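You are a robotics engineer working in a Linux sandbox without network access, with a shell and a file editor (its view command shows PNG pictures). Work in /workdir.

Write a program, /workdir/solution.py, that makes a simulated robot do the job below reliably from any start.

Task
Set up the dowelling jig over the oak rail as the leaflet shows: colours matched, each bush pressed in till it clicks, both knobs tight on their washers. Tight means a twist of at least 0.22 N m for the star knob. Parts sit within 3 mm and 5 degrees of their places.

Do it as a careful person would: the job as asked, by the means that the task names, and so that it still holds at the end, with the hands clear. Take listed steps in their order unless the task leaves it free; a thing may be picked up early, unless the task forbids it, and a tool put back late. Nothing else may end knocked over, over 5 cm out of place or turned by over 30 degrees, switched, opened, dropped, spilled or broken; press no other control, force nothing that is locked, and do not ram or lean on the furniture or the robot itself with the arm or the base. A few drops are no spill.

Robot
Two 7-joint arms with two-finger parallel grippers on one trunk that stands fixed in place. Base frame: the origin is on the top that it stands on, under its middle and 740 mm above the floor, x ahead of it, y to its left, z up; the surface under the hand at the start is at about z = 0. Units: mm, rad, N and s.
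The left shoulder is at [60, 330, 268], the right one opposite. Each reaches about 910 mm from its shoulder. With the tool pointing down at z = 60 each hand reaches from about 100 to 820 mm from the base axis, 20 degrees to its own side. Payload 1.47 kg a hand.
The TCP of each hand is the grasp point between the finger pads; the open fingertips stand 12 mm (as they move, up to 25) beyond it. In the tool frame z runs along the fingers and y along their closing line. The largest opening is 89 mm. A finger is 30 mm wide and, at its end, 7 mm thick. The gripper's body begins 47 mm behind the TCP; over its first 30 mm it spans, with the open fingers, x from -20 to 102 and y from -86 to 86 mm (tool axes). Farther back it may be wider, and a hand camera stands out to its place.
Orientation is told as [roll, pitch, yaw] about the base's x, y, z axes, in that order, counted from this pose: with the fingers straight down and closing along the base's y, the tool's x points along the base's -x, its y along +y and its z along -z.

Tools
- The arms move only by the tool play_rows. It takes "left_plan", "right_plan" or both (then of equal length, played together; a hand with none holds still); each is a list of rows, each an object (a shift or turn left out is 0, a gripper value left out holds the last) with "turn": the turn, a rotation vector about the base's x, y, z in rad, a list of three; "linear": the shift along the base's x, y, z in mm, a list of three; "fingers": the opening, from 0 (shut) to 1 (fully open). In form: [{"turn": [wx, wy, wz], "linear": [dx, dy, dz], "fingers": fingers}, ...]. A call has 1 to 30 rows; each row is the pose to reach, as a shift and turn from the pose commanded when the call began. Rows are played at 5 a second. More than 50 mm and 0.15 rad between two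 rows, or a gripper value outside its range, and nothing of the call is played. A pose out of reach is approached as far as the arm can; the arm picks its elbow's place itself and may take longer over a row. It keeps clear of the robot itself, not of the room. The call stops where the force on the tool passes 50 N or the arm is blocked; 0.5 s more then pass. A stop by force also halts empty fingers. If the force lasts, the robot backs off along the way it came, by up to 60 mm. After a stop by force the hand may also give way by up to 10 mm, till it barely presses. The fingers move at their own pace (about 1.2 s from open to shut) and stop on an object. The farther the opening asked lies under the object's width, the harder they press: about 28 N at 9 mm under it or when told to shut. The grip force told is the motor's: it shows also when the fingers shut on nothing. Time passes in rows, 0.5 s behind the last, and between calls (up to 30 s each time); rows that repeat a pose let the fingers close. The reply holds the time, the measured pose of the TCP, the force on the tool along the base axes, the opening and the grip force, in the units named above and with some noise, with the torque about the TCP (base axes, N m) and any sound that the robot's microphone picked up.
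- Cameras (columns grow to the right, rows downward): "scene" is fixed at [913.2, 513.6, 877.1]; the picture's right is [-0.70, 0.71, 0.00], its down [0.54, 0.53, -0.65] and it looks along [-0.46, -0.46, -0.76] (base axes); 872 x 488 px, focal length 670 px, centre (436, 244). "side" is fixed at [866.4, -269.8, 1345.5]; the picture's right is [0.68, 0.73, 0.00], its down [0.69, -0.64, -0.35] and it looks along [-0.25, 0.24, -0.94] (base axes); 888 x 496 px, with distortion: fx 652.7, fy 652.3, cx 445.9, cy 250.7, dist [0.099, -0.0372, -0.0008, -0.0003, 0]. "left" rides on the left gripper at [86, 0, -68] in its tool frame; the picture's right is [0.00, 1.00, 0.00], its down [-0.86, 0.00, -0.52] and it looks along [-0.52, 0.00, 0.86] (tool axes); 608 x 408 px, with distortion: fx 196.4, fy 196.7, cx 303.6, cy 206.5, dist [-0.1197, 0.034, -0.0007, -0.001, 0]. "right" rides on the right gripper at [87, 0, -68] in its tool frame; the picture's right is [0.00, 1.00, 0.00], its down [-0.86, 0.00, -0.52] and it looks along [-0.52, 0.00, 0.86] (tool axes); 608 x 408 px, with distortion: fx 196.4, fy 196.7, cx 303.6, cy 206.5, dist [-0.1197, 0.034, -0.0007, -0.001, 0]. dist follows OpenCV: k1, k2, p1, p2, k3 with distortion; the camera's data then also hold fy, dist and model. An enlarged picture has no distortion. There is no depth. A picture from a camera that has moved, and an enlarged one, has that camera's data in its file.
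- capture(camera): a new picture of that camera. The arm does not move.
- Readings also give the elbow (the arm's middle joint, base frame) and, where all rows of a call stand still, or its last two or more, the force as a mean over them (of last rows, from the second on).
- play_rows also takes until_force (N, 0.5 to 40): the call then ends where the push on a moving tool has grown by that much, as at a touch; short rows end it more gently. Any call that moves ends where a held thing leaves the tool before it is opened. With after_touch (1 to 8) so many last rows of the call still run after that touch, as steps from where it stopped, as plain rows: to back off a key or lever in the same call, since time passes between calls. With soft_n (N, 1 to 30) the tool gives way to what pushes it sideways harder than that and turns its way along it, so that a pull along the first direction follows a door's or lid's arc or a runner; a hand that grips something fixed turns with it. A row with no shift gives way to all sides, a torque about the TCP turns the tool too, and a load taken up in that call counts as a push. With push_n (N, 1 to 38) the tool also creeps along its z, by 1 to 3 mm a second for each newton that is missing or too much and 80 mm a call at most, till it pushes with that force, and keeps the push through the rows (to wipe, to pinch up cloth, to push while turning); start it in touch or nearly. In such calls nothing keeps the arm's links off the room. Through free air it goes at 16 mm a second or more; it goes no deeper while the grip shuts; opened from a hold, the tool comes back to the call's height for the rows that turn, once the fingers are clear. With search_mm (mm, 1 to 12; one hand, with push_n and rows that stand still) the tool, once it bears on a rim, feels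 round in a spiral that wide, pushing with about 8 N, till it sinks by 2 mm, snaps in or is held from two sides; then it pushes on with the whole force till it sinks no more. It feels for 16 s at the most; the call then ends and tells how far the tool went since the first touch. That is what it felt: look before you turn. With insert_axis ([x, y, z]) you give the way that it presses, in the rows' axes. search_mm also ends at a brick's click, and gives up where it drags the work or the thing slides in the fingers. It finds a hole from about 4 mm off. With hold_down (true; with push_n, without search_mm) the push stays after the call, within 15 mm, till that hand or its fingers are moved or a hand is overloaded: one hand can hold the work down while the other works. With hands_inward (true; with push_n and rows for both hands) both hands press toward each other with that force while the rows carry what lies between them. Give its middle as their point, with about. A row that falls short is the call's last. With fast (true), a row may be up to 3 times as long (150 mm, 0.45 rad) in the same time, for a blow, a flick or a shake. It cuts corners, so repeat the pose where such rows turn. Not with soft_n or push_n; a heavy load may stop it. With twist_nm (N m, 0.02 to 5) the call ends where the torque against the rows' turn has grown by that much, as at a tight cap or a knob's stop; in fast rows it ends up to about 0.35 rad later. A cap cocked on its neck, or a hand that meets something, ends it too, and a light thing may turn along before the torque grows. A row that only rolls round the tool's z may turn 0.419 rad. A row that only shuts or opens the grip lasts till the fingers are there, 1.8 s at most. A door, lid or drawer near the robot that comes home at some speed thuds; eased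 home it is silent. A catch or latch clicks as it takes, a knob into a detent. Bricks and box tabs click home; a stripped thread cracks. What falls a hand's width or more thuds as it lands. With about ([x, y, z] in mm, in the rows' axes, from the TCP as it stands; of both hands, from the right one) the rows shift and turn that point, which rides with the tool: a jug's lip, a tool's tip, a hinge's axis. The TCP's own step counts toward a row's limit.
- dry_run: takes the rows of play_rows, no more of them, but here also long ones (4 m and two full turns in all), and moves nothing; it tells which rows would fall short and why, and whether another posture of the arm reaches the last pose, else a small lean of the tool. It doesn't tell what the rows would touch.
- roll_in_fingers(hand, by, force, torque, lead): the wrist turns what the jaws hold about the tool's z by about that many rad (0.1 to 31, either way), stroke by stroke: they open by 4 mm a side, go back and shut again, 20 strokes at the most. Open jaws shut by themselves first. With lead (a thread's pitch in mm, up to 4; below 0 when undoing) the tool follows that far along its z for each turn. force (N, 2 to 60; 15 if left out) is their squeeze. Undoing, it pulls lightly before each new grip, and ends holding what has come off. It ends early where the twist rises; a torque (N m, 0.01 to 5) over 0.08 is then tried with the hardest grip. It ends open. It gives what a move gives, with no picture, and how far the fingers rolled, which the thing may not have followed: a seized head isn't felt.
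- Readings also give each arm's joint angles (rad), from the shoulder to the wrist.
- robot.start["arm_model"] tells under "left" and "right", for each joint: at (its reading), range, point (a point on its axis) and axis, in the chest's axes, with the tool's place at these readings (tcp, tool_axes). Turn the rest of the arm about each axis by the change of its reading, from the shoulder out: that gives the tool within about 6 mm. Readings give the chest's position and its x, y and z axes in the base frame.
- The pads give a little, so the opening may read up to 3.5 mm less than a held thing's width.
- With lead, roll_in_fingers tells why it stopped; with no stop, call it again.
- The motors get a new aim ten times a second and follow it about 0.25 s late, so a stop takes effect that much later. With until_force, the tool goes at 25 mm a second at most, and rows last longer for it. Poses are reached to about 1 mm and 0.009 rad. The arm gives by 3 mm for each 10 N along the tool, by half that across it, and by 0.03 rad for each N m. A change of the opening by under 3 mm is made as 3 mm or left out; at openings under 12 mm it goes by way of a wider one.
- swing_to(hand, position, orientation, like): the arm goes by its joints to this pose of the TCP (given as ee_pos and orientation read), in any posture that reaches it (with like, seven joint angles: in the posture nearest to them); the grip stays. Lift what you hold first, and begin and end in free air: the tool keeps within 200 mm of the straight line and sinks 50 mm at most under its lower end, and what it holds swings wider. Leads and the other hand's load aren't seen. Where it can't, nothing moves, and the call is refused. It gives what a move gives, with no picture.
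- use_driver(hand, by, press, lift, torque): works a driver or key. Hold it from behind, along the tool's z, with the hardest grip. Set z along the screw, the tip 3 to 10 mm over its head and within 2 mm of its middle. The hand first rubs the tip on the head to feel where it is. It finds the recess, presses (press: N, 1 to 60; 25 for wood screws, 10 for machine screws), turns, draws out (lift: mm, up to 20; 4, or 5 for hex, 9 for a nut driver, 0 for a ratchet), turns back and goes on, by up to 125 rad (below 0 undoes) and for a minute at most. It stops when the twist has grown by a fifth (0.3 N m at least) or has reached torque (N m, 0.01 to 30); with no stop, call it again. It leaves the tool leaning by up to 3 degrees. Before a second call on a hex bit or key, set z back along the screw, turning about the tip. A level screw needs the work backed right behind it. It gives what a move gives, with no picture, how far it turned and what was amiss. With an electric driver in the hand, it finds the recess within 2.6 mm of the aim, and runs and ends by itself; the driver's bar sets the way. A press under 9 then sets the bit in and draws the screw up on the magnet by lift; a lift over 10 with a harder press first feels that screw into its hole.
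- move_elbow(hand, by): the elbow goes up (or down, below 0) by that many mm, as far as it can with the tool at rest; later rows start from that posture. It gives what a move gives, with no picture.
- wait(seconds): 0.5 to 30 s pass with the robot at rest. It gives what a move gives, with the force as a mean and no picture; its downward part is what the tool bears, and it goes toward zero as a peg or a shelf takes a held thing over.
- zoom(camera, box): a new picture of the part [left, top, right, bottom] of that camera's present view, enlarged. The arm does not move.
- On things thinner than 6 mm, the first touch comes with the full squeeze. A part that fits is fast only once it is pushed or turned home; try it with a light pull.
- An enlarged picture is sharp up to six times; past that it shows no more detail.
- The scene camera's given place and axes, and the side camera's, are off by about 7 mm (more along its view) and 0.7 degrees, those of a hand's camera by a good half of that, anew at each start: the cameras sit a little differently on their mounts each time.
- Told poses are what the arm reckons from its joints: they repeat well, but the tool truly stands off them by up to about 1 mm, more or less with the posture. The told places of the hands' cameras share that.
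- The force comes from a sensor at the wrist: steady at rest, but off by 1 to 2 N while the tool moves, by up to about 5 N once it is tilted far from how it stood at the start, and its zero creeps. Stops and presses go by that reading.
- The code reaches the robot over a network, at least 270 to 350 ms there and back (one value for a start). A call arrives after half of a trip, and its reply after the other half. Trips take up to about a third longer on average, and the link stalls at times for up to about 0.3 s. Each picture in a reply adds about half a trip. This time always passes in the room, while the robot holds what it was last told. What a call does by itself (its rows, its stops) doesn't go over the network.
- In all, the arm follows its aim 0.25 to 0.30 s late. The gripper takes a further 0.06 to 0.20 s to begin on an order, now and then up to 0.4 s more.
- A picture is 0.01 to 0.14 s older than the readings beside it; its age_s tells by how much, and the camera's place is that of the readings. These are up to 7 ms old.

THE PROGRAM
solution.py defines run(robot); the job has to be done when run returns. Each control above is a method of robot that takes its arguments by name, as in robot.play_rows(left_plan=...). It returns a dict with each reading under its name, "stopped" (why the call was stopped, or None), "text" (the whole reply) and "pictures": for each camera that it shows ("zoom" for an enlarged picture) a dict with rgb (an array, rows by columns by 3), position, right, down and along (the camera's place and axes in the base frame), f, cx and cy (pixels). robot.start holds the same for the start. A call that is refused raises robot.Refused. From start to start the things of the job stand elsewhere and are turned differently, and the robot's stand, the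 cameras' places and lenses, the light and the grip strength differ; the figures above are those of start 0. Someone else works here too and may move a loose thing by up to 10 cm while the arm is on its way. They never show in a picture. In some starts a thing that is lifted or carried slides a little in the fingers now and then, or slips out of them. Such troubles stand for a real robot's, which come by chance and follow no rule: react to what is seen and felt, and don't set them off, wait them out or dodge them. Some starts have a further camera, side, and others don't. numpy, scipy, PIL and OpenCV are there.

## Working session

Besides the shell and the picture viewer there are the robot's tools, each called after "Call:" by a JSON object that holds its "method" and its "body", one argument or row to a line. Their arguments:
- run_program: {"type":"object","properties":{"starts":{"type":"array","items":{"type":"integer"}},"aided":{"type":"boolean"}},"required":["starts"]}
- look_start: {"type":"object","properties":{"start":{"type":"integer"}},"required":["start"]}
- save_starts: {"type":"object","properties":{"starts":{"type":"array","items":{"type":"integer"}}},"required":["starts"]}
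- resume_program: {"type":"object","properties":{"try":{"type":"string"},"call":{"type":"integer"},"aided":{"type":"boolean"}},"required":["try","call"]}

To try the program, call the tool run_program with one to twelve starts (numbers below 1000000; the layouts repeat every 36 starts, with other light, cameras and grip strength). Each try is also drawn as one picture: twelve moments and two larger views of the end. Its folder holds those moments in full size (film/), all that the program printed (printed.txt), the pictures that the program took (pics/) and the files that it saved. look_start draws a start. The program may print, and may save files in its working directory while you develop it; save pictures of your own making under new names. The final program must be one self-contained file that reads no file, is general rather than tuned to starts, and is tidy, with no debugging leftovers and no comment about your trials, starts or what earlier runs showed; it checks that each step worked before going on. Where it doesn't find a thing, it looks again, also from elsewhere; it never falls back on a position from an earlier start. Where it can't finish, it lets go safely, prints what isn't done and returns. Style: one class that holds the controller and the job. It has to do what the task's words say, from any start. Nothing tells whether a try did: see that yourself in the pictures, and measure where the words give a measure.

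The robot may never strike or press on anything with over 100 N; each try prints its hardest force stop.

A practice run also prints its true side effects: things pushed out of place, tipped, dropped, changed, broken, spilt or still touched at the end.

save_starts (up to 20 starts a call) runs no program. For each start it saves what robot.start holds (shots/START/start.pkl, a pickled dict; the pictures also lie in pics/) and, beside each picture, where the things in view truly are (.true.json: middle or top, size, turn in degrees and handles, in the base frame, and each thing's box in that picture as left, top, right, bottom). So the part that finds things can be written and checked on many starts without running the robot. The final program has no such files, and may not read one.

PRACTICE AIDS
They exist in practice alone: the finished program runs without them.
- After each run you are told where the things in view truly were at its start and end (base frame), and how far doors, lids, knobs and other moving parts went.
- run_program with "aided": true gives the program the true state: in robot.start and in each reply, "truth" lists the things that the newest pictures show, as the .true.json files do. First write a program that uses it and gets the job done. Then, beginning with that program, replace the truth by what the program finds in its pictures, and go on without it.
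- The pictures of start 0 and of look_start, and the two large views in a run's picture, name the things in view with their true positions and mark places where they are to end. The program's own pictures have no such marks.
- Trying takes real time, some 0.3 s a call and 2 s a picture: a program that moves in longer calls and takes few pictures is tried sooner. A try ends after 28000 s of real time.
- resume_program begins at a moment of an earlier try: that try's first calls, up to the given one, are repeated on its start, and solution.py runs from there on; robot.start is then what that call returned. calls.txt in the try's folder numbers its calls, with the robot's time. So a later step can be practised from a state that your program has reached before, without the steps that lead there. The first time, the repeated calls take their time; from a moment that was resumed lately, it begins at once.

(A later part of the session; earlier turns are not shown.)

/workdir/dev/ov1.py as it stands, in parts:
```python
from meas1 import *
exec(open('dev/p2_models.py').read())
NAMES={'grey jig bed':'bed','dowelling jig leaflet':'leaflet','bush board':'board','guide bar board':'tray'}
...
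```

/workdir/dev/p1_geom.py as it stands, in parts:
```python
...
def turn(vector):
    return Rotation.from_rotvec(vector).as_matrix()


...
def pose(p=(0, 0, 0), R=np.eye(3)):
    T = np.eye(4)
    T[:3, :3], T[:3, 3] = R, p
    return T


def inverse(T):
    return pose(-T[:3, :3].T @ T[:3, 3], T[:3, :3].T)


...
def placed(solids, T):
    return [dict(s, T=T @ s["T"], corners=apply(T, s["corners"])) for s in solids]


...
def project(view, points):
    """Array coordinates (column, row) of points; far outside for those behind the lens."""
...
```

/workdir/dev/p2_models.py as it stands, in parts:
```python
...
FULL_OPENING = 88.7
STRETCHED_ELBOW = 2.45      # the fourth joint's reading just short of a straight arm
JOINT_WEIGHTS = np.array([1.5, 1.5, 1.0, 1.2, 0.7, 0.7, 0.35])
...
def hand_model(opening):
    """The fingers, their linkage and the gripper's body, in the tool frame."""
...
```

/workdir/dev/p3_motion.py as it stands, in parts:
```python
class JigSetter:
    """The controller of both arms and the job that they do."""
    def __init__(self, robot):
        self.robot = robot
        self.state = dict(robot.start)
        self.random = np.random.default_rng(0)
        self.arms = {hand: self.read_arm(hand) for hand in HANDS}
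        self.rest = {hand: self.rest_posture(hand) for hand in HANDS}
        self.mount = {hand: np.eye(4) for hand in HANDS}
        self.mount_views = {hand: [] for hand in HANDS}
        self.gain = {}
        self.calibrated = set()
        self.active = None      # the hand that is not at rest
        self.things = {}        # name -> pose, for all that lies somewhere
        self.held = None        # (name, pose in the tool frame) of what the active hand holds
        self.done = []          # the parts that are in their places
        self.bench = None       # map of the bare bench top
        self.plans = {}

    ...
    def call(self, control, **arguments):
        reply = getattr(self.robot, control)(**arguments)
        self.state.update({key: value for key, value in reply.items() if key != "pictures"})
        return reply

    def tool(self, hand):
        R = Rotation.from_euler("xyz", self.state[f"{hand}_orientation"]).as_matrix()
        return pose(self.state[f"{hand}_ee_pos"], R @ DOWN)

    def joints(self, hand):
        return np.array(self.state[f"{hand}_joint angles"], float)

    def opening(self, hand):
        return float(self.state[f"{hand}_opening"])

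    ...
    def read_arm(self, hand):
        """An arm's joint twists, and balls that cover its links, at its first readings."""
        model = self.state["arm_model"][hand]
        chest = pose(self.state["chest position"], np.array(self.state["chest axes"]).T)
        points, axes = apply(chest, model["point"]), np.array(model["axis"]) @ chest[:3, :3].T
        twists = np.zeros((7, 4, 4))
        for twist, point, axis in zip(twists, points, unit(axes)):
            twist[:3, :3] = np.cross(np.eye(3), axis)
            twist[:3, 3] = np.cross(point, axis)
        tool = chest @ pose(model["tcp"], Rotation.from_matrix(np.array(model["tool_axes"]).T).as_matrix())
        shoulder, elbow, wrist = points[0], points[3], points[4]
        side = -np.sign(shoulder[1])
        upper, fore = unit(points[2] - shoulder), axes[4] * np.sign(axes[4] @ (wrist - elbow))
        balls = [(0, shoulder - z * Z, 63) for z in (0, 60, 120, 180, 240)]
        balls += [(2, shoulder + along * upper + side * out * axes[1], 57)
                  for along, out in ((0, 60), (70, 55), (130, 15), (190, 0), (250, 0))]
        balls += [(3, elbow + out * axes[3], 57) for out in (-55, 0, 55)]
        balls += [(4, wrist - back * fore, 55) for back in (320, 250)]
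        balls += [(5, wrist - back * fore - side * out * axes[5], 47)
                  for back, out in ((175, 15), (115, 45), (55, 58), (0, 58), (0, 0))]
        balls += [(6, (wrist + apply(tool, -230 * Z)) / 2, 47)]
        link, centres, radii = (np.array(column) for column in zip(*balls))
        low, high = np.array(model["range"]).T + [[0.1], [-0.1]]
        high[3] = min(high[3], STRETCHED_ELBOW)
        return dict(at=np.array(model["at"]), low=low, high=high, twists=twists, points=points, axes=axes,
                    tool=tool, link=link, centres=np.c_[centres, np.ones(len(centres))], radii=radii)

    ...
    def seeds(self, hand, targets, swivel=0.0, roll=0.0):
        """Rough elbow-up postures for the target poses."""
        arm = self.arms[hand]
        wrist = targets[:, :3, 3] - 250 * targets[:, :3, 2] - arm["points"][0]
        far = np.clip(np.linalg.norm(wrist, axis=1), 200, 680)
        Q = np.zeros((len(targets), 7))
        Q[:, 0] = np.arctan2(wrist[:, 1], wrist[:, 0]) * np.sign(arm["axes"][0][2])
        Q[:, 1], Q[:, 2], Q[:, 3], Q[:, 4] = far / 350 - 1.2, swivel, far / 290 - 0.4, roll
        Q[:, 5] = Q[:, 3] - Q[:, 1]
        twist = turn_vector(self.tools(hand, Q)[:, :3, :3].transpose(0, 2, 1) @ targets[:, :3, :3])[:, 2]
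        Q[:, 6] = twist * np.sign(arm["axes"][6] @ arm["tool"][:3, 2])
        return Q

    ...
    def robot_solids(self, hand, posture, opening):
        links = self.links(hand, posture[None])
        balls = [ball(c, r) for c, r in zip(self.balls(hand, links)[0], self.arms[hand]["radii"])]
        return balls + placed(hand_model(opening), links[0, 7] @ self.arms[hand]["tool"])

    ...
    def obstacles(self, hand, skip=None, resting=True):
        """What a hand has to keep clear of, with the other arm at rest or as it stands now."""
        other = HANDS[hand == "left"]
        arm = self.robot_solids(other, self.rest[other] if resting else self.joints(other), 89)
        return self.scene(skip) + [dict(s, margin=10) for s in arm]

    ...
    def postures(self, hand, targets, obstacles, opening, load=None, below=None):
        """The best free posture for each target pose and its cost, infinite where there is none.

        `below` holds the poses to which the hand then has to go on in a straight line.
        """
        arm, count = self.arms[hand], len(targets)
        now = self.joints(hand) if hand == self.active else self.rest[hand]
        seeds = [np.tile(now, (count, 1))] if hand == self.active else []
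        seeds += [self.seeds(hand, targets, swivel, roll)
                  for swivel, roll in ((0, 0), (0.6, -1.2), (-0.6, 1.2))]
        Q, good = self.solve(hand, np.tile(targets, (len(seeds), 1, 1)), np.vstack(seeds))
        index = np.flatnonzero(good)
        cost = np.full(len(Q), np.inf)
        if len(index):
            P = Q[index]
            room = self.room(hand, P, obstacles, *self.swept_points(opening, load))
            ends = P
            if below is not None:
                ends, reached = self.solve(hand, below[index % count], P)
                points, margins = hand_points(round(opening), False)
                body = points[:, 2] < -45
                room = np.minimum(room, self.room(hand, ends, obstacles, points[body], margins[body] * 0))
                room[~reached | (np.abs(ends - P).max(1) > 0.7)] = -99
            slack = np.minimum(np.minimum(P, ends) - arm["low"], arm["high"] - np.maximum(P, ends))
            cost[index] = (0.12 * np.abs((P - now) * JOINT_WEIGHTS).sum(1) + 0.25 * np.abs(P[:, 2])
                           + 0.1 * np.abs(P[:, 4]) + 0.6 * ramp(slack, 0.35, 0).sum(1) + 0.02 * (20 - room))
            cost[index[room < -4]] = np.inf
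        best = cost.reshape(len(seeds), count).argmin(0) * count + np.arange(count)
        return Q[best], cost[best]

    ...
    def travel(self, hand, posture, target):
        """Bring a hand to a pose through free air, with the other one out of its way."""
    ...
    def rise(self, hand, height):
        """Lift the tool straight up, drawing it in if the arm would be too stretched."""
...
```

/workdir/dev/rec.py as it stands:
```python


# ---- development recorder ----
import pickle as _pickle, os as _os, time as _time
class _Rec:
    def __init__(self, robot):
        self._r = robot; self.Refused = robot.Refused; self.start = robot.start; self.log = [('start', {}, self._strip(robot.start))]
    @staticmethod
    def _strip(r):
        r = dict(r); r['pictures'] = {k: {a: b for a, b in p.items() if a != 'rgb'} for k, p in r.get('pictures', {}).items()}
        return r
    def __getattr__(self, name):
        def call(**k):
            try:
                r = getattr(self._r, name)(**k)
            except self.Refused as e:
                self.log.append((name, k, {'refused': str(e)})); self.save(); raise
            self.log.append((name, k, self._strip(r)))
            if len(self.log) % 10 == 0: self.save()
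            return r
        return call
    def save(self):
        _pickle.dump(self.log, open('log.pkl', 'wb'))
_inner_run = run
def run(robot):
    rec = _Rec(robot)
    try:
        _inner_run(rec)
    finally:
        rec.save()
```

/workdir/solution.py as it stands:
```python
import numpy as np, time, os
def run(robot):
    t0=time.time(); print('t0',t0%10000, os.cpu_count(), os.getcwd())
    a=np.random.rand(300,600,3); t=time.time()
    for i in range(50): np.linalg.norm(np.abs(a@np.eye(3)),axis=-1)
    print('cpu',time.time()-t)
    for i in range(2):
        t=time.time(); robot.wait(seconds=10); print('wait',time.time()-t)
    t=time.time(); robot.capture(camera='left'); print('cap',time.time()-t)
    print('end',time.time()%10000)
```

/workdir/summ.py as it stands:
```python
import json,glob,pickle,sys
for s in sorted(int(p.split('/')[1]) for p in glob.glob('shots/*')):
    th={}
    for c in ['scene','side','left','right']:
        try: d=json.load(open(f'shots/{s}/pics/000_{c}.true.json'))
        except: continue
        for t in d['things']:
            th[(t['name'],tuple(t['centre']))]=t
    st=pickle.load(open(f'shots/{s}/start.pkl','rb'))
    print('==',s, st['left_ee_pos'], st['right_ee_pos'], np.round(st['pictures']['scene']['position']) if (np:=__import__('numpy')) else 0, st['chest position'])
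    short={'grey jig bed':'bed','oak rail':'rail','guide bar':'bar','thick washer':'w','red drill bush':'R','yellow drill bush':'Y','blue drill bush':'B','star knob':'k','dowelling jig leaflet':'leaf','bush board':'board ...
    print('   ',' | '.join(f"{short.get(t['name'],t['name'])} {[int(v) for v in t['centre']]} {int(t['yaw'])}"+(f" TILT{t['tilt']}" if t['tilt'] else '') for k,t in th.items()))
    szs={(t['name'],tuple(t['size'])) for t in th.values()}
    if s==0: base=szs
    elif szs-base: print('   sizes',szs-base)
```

```bash
cd /workdir; python3 - <<'E'
import re
p='dev/p3_motion.py'; s=open(p).read()
s=s.replace("high[3] = min(high[3], STRETCHED_ELBOW)","low[3] = max(low[3], STRETCHED_ELBOW)")
s=s.replace("swivel, far / 290 - 0.4, roll\n        Q[:, 5] = Q[:, 3] - Q[:, 1]","swivel, 3.5 - far / 290, roll\n        Q[:, 5] = np.pi - Q[:, 3] - Q[:, 1]")
open(p,'w').write(s)
p='dev/p2_models.py'; s=open(p).read()
s=s.replace("STRETCHED_ELBOW = 2.45 ","STRETCHED_ELBOW = 0.66 ")
open(p,'w').write(s)
E
python3 dev/t_kin.py; python3 summ.py | head -60
```

```text
{'left': array([-0.95, -0.62, -0.  ,  2.19,  0.  ,  1.58,  0.  ]), 'right': array([-0.95, -0.62,  0.  ,  2.18, -0.  ,  1.58,  0.  ])} [array([228.71, 565.7 , 370.  ]), array([ 228.47, -566.03,  370.  ])]
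left 0 [0. 0. 0. 1. 1. 1. 1. 0. 0.] 0.02
left 0.5 [0.25 0.42 0.57 0.78 0.95 0.88 0.42 0.35 0.  ] 0.02
left 1.05 [0.   0.68 0.6  0.82 1.   0.7  0.42 0.45 0.33] 0.04
right 0 [0.   0.   0.   0.95 1.   1.   1.   0.   0.  ] 0.02
right 0.5 [0.3  0.47 0.33 0.75 0.88 0.85 0.57 0.55 0.1 ] 0.03
right 1.05 [0.   0.4  0.53 0.72 0.93 0.53 0.38 0.33 0.3 ] 0.04
[0.67 0.96 0.67]
== 0 [362.1, 148.9, 331.0] [419.0, -198.7, 309.9] [913. 514. 877.] [0.0, 0.1, 267.9]
    bed [464, 61, 33] -56 | rail [770, 45, 21] -166 | bar [764, -73, 20] -3 TILT23 | w [275, 3, 20] -180 | w [185, 3, 20] -180 | R [230, 60, 23] -180 | Y [158, 97, 12] 77 | B [290, 60, 23] -180 | k [267, -47, 24] -3 | k [185, -58, 24] -180 | leaf [573, -273, 133] -178 | board [230, 0, 11] -180
== 1 [384.0, -76.8, 337.4] [362.8, -528.2, 319.8] [ 616. -912.  729.] [-0.2, 0.1, 267.9]
    bed [424, -274, 33] 36 | rail [201, -31, 21] -49 | bar [344, -8, 12] -52 TILT18 | w [581, -373, 20] -45 | w [645, -437, 20] -45 | R [538, -478, 12] 137 TILT90 | Y [615, -488, 23] -45 | B [723, -455, 12] 49 TILT90 | k [624, -330, 24] -45 | k [688, -394, 24] -45 | leaf [668, -82, 133] -44 | guide bar board [210, 17, 9] -50 | board [615, -403, 11] -45
   sizes {('guide bar board', (280.0, 150.0, 17.0))}
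== 2 [413.9, 205.6, 263.1] [369.7, -129.8, 333.7] [1190.  375.  803.] [0.0, 0.1, 268.1]
    bed [477, 50, 33] -123 | rail [825, 55, 21] 160 | bar [827, -25, 23] 160 | w [275, 3, 20] -180 | w [185, 3, 20] -180 | R [145, 100, 12] 6 | Y [219, 108, 12] 17 | B [290, 60, 23] -180 | k [275, -58, 24] -180 | k [149, -69, 24] 72 | leaf [598, -234, 133] 179 | board [230, 0, 11] -180
== 3 [388.1, -53.8, 317.6] [395.7, -477.8, 301.1] [ 811. -854.  759.] [-0.1, 0.2, 267.8]
    bed [367, -238, 33] -164 | rail [191, -49, 21] -45 | bar [235, 107, 12] 154 TILT6 | w [581, -373, 20] -45 | w [645, -437, 20] -45 | R [747, -418, 12] -98 | Y [598, -507, 21] 140 TILT8 | B [698, -469, 12] -30 | k [624, -330, 24] -45 | k [688, -394, 24] -45 | leaf [669, -99, 133] -38 | board [615, -403, 11] -45 | guide bar board [198, 0, 9] -45
   sizes {('guide bar board', (280.0, 150.0, 17.0))}
== 4 [390.2, -31.6, 319.6] [397.8, -502.7, 326.6] [  46. -774.  800.] [-0.1, -0.1, 268.0]
    bed [261, -99, 33] -179 | rail [247, 316, 21] -98 | bar [369, 299, 12] -98 TILT19 | w [297, -225, 20] -90 | w [297, -315, 20] -90 | R [297, -363, 21] -14 | Y [195, -326, 12] -169 | B [283, -274, 21] 73 | k [358, -391, 18] -46 TILT90 | k [379, -293, 24] -155 | leaf [556, -66, 133] -82 | board [300, -270, 11] -90
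== 6 [462.7, -20.6, 255.2] [366.5, -525.9, 335.3] [ 615. -886.  814.] [-0.1, -0.2, 268.0]
    bed [402, -296, 33] 32 | rail [191, -134, 19] -130 TILT5 | bar [212, 90, 19] -36 TILT24 | w [576, -377, 20] -43 | w [642, -438, 20] -43 | R [609, -552, 12] 114 | Y [654, -512, 12] 158 | B [505, -455, 11] -53 TILT68 | k [641, -341, 24] -159 | k [684, -393, 24] -43 | leaf [634, -97, 133] -40 | guide bar board [190, 8, 9] -45 | board [611, -405, 11] -43
   sizes {('guide bar board', (280.0, 150.0, 17.0))}
== 7 [369.9, 128.6, 311.6] [374.1, -116.1, 335.6] [1182.  445.  699.] [0.3, 0.1, 268.0]
    bed [559, 31, 33] 95 | rail [850, -90, 17] -168 TILT13 | bar [810, -32, 23] -171 | w [272, 1, 20] 174 | w [182, 10, 20] 174 | R [235, 102, 14] 158 TILT98 | Y [140, 5, 21] 6 | B [292, 56, 23] 174 | k [225, -3, 24] -96 | k [178, -79, 24] -52 | leaf [559, -272, 133] -176 | board [227, 2, 11] 174
== 8 [386.1, -64.9, 304.0] [372.4, -521.3, 351.6] [ 564. -776.  955.] [0.1, -0.1, 267.9]
    bed [402, -241, 33] 51 | rail [181, -11, 21] -52 | bar [221, 60, 23] -52 | w [581, -373, 20] -45 | w [645, -437, 20] -45 | R [537, -474, 12] 175 | Y [588, -530, 12] 140 TILT90 | B [687, -485, 11] -24 TILT68 | k [559, -332, 24] -134 | k [777, -441, 15] 44 TILT180 | leaf [666, -95, 133] -50 | guide bar board [194, 38, 9] -52 | board [615, -403, 11] -45
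   sizes {('guide bar board', (280.0, 150.0, 17.0))}
== 9 [390.5, -37.3, 331.9] [417.2, -485.8, 311.2] [ 702. -900.  641.] [0.0, -0.0, 267.9]
    bed [289, -165, 33] 33 | rail [134, 50, 21] -54 | bar [177, 118, 23] -54 | w [511, -303, 20] -45 | w [574, -366, 20] -45 | R [467, -410, 12] -139 | Y [608, -478, 12] -122 TILT180 | B [460, -332, 23] -45 | k [580, -255, 24] -135 | k [641, -325, 24] -79 | leaf [577, 18, 133] -49 | board [544, -332, 11] -45 | guide bar board [149, 98, 9] -54
   sizes {('guide bar board', (280.0, 150.0, 17.0))}
== 10 [402.6, 228.6, 287.8] [383.6, -76.9, 328.4] [1161.   23. 1090.] [0.0, 0.2, 267.9]
    bed [263, 176, 33] 11 | rail [260, 429, 21] -95 | bar [338, 453, 23] -95 | w [302, -126, 20] -92 | w [299, -216, 20] -92 | R [194, -192, 12] -35 | Y [249, -311, 12] -45 TILT180 | B [312, -169, 21] 167 | k [361, -91, 24] -28 | k [376, -201, 24] -130 | leaf [566, 140, 133] -86 | board [304, -172, 11] -92 | guide bar board [303, 456, 9] -95
   sizes {('guide bar board', (280.0, 150.0, 17.0))}
== 11 [487.5, -65.4, 271.4] [378.3, -528.1, 300.8] [ 696. -958.  733.] [0.1, 0.0, 268.1]
    bed [364, -271, 33] -148 | rail [160, 1, 21] -38 | bar [194, 148, 12] -30 TILT9 | w [546, -338, 20] -45 | w [610, -402, 20] -45 | R [559, -388, 21] 67 | Y [469, -377, 21] 99 TILT9 | B [648, -320, 21] 65 | k [572, -265, 24] -5 | k [738, -432, 15] -91 TILT180 | leaf [616, -28, 133] -41 | board [580, -368, 11] -45 | guide bar board [162, 51, 9] -38
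   sizes {('guide bar board', (280.0, 150.0, 17.0))}
== 12 [501.3, -31.4, 276.5] [368.5, -519.5, 305.4] [  653. -1000.  1082.] [-0.2, 0.2, 268.1]
    bed [313, -134, 33] 24 | rail [120, 21, 21] -45 | bar [191, 144, 10] -44 TILT13 | w [511, -303, 20] -45 | w [574, -366, 20] -45 | R [598, -404, 21] -121 | Y [515, -448, 12] 37 | B [424, -353, 12] 72 | k [554, -259, 24] -45 | k [616, -336, 24] 27 | leaf [531, 53, 133] -43 | board [545, -332, 11] -45
== 13 [461.4, -29.0, 287.7] [386.4, -511.2, 310.5] [1028.   42.  739.] [0.0, 0.1, 267.9]
    bed [412, -296, 33] -137 | rail [178, 3, 21] -36 | bar [198, 81, 23] -36 | w [546, -338, 20] -45 | w [610, -402, 20] -45 | R [537, -410, 23] -45 | Y [514, -447, 12] 33 | B [701, -439, 12] -23 TILT180 | k [589, -295, 24] -45 | k [665, -338, 24] 138 | leaf [613, -24, 133] -40 | board [580, -368, 11] -45 | guide bar board [177, 53, 9] -36
   sizes {('guide bar board', (280.0, 150.0, 17.0))}
== 14 [389.5, 37.6, 296.6] [466.3, -352.5, 274.5] [ 907. -341.  702.] [-0.0, -0.0, 268.0]
    bed [221, -11, 33] -61 | rail [263, 281, 21] -93 | bar [362, 357, 23] 91 | w [297, -225, 20] -90 | w [297, -315, 20] -90 | R [167, -201, 12] 64 TILT180 | Y [217, -377, 11] 136 TILT70 | B [346, -381, 11] 1 TILT68 | k [389, -194, 24] 82 | k [358, -315, 24] -90 | leaf [548, 132, 133] -99 | board [300, -270, 11] -90 | guide bar board [304, 309, 9] -93
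   sizes {('guide bar board', (280.0, 150.0, 17.0))}
== 15 [408.4, 217.5, 298.5] [367.7, -135.1, 311.0] [-158. -306.  912.] [-0.1, -0.0, 268.1]
    bed [272, 173, 33] 12 | rail [257, 424, 21] -98 | bar [336, 443, 23] -98 | w [297, -125, 20] -90 | w [297, -215, 20] -90 | R [199, -193, 12] -1 | Y [215, -256, 21] 13 TILT9 | B [346, -169, 21] -83 | k [389, -114, 24] -145 | k [378, -260, 24] -13 | leaf [543, 107, 133] -88 | board [300, -170, 11] -90 | guide bar board [301, 448, 9] -98
   sizes {('guide bar board', (280.0, 150.0, 17.0))}
== 16 [390.3, -29.4, 320.6] [435.8, -464.7, 331.8] [  31. -698.  832.] [-0.1, -0.0, 268.1]
    bed [253, -106, 33] 1 | rail [262, 357, 21] 76 | bar [377, 309, 12] -102 TILT18 | w [297, -225, 20] -90 | w [297, -315, 20] -90 | R [388, -316, 21] -93 | Y [222, -415, 12] -58 TILT180 | B [314, -275, 21] -172 | k [369, -257, 24] -7 | k [375, -375, 15] -128 | leaf [569, 25, 133] -85 | board [300, -270, 11] -90
== 17 [458.8, -64.0, 258.8] [325.4, -420.9, 242.9] [ 676. -963.  678.] [-0.2, 0.1, 268.0]
    bed [392, -277, 33] 45 | rail [230, -96, 21] -13 | bar [330, 9, 6] 131 | w [581, -373, 20] -45 | w [645, -437, 20] -45 | R [540, -474, 12] 54 | Y [605, -408, 21] -54 | B [503, -439, 12] 127 | k [624, -330, 24] -45 | k [557, -565, 15] 99 TILT180 | leaf [504, 43, 133] -45 | board [615, -403, 11] -45 | guide bar board [198, 0, 9] -45
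   sizes {('guide bar board', (280.0, 150.0, 17.0))}
== 18 [368.2, 280.3, 327.4] [512.6, -40.3, 343.5] [923. 347. 737.] [0.1, -0.1, 268.0]
    bed [231, 211, 33] -1 | rail [204, 472, 21] -90 | bar [279, 501, 23] -90 | w [247, -75, 20] -90 | w [247, -165, 20] -90 | R [147, -62, 12] 73 | Y [141, -123, 12] 85 TILT90 | B [259, -32, 21] -64 | k [308, -107, 24] -13 | k [332, -201, 24] -131 | leaf [512, 171, 133] -85 | guide bar board [244, 501, 9] -90 | board [250, -120, 11] -90
   sizes {('guide bar board', (280.0, 150.0, 17.0))}
== 19 [461.5, -23.6, 329.0] [665.1, -330.2, 216.1] [-313.  142.  860.] [-0.1, -0.2, 267.8]
    bed [291, -193, 33] -71 | rail [110, 65, 21] -45 | bar [143, 139, 23] -45 | w [514, -301, 20] -45 | w [577, -365, 20] -45 | R [518, -456, 12] 108 | Y [487, -264, 21] 23 | B [447, -380, 12] 146 | k [549, -244, 24] -47 | k [661, -432, 15] -13 TILT180 | board [548, -331, 11] -45 | leaf [481, 78, 133] -47
== 20 [462.7, 1.7, 297.3] [413.6, -489.2, 263.9] [ 709. -978. 1093.] [0.1, -0.0, 268.0]
    bed [311, -167, 33] 173 | rail [123, 39, 21] -38 | bar [146, 117, 23] -38 | w [511, -303, 20] -45 | w [574, -366, 20] -45 | R [502, -375, 23] -45 | Y [535, -445, 21] 75 TILT8 | B [431, -365, 12] -50 | k [588, -296, 24] 98 | k [663, -341, 24] 175 | leaf [532, 27, 133] -35 | board [544, -332, 11] -45
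== 21 [400.6, 232.2, 292.5] [386.6, -64.8, 300.5] [-98.  20. 779.] [0.1, -0.1, 268.1]
    bed [274, 181, 33] 3 | rail [250, 379, 21] -94 | bar [327, 404, 23] -94 | w [299, -121, 20] -97 | w [288, -210, 20] -97 | R [286, -267, 12] 27 | Y [187, -191, 12] 79 TILT90 | B [195, -106, 12] -101 TILT90 | k [388, -136, 24] -36 | k [349, -218, 24] -97 | leaf [552, 75, 133] -96 | board [297, -166, 11] -97 | guide bar board [292, 407, 9] -94
   sizes {('guide bar board', (280.0, 150.0, 17.0))}
== 22 [460.0, -48.8, 224.0] [417.0, -487.3, 243.8] [ 991.  322. 1118.] [0.2, -0.1, 268.0]
    bed [366, -223, 33] 16 | rail [190, -50, 21] -45 | bar [186, 77, 22] -36 TILT3 | w [581, -373, 20] -45 | w [645, -437, 20] -45 | R [572, -515, 12] -30 | Y [464, -443, 12] 23 TILT180 | B [529, -476, 12] 129 TILT90 | k [600, -303, 24] 53 | k [704, -383, 24] -25 | leaf [656, -74, 133] -50 | board [615, -403, 11] -45 | guide bar board [197, -1, 9] -45
   sizes {('guide bar board', (280.0, 150.0, 17.0))}
== 23 [462.8, -22.5, 264.7] [441.0, -461.7, 245.2] [-346.   58.  764.] [-0.1, 0.0, 268.2]
    bed [355, -245, 33] -127 | rail [146, 37, 21] -46 | bar [199, 74, 23] -41 | w [511, -303, 20] -45 | w [574, -366, 20] -45 | R [570, -452, 12] -46 | Y [494, -425, 12] -7 TILT70 | B [420, -354, 11] 23 TILT68 | k [554, -259, 24] -45 | k [641, -341, 24] -54 | leaf [500, 59, 133] -45 | board [545, -332, 11] -45 | guide bar board [176, 48, 9] -41
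```

```bash
cd /workdir; python3 - <<'E'
p='dev/p3_motion.py'; s=open(p).read()
s=s.replace("Q[:, 5] = np.pi - Q[:, 3] - Q[:, 1]","Q[:, 5] = (np.pi - Q[:, 3] - Q[:, 1]) * (1 if abs(roll) < 2 else -1)")
s=s.replace("for swivel, roll in ((0, 0), (0.6, -1.2), (-0.6, 1.2))]","for swivel, roll in ((0, 0), (0.6, -1.2), (-0.6, 1.2), (0.3, 2.5), (-0.3, -2.5))]")
s=s.replace("        self.gain = {}\n","        self.lens = {hand: self.read_lens(hand) for hand in HANDS}\n")
s=s.replace("        self.mount_views = {hand: [] for hand in HANDS}\n","")
open(p,'w').write(s)
E
cat > dev/p4_seeing.py <<'E'

    # -------------------------------------------------------------- seeing

    @staticmethod
    def optics(picture):
        axes = Rotation.from_matrix(np.c_[picture["right"], picture["down"], picture["along"]]).as_matrix()
        return dict(told=pose(picture["position"], axes), dist=picture.get("dist"),
                    f=np.array([picture["f"], picture.get("fy", picture["f"])]),
                    centre=np.array([picture["cx"], picture["cy"]]) - 0.5)

    def read_lens(self, hand):
        """A hand camera's optics, its place on the tool, and the gains that give the bench its colour."""
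        pictures = self.state.get("pictures", {})
        picture = pictures.get(hand) or self.call("capture", camera=hand)["pictures"][hand]
        rgb = picture["rgb"].reshape(-1, 3).astype(np.float32)
        green = (rgb[:, 1] > 1.12 * rgb[:, 0]) & (rgb[:, 1] > 1.05 * rgb[:, 2]) & (rgb[:, 1] > 40)
        lens = self.optics(picture)
        return dict(lens, on_tool=inverse(self.tool(hand)) @ lens["told"], size=picture["rgb"].shape[1::-1],
                    gain=np.float32([0.77, 1, 0.885]) / np.median(rgb[green] if green.any() else rgb, 0))

    def look(self, hand, low, high):
        """An enlarged picture of a box of the camera's view, with all that is needed to measure in it."""
        size = np.array(self.lens[hand]["size"])
        half = np.clip(((np.array(high) - low) / size).max(), 0.17, 1) * size / 2
        middle = np.clip((np.array(high) + low) / 2, half, size - half)
        box = np.r_[middle - half, middle + half].round().astype(int).tolist()
        picture = self.call("zoom", camera=hand, box=box)["pictures"]["zoom"]
        view, other = self.optics(picture), HANDS[hand == "left"]
        own = [s for s in placed(hand_model(self.opening(hand)), self.tool(hand)) if not s.get("lens")]
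        links = self.robot_solids(hand, self.joints(hand), 0)[:5]
        return dict(view, T=view["told"] @ self.mount[hand], hand=hand, tool=self.tool(hand),
                    rgb=cv2.GaussianBlur(picture["rgb"] * self.lens[hand]["gain"], (0, 0), 0.7),
                    doubt=0.3 if hand in self.calibrated else 2.0, own=own,
                    robot=links + self.robot_solids(other, self.joints(other), self.opening(other)))

    def close_up(self, hand, corners, pad):
        """A picture of what lies between the corners and up to `pad` mm round them."""
        lens = self.lens[hand]
        eye = self.tool(hand) @ lens["on_tool"] @ self.mount[hand]
        uv = project(dict(lens, T=eye), corners)
        pad *= lens["f"] / max((corners.mean(0) - eye[:3, 3]) @ eye[:3, 2], 20)
        return self.look(hand, np.clip(uv.min(0) - pad, 0, lens["size"]), np.clip(uv.max(0) + pad, 0, lens["size"]))

    def overview(self, attempt):
        """Pictures of the whole bench from high above, from other places at each attempt."""
        views = []
        for hand in HANDS:
            self.rise(hand, TALLEST + 70)
        for hand, side in zip(HANDS, (1, -1)):
            for x in (280, 580):
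                spot = np.array([x + 50 * (attempt % 2), side * (240 + 70 * ((attempt + 1) % 3 - 1)), 400])
                targets = np.array([pose(spot - back * X, turn(yaw * Z) @ DOWN)
                                    for back in (0, 50) for yaw in (0, 0.3, -0.3)])
                Q, cost = self.postures(hand, targets, self.obstacles(hand), FULL_OPENING)
                best = np.argmin(cost + np.arange(len(cost)))
                if np.isfinite(cost[best]):
                    self.travel(hand, Q[best], targets[best])
                    size = np.array(self.lens[hand]["size"])
                    views += [self.look(hand, size * (u, v), size * (u + 0.5, v + 0.5))
                              for u in (0.03, 0.47) for v in (0, 0.35)]
        return views
E
cat > dev/p9_run.py <<'E'


def run(robot):
    JigSetter(robot).run()
E
cat > dev/x_survey.py <<'E'

    def run(self):
        self.overview(0)
        self.call("capture", camera="scene")
E
cat > build.sh <<'E'
#!/bin/bash
# ./build.sh            final program
# ./build.sh dev [x]    with the recorder; x = extra file of methods that override the job's
cd /workdir
cat dev/p[1-8]*.py $2 dev/p9_run.py > solution.py
[ "$1" = dev ] && cat dev/rec.py >> solution.py
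python3 -m py_compile solution.py && wc -l solution.py
E
chmod +x build.sh; ./build.sh dev dev/x_survey.py; sed -i 's/(\x27p1_geom\x27,\x27p2_models\x27,\x27p3_motion\x27)/("p1_geom","p2_models","p3_motion","p4_seeing")/' dev/t_kin.py; python3 dev/t_kin.py; df -h /workdir | tail -1
```

```text
827 solution.py
{'left': array([-0.95, -0.62, -0.  ,  2.19,  0.  ,  1.58,  0.  ]), 'right': array([-0.95, -0.62,  0.  ,  2.18, -0.  ,  1.58,  0.  ])} [array([228.71, 565.7 , 370.  ]), array([ 228.47, -566.03,  370.  ])]
left 0 [0. 0. 0. 1. 1. 1. 1. 0. 0.] 0.03
left 0.5 [0.5  0.68 0.85 0.9  0.97 0.88 0.42 0.35 0.  ] 0.03
left 1.05 [0.55 0.88 0.72 0.88 1.   0.7  0.42 0.45 0.33] 0.05
right 0 [0.   0.   0.   0.95 1.   1.   1.   0.   0.  ] 0.03
right 0.5 [0.47 0.65 0.68 0.88 0.93 0.85 0.57 0.55 0.1 ] 0.04
right 1.05 [0.6  0.72 0.62 0.8  0.93 0.53 0.38 0.33 0.3 ] 0.05
/dev/vda        252G  1.6G   80G   2% /Traceback (most recent call last):
  File "/workdir/dev/t_kin.py", line 17, in <module>
    log=pickle.load(open('runs/005_start0/log.pkl','rb')); j=JigSetter(types.SimpleNamespace(start=log[0][2]))
                                                             ~~~~~~~~~^^^^^^^^^^^^^^^^^^^^^^^^^^^^^^^^^^^^^^^^
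  File "<string>", line 435, in __init__
  File "<string>", line 743, in read_lens
KeyError: 'rgb'
```

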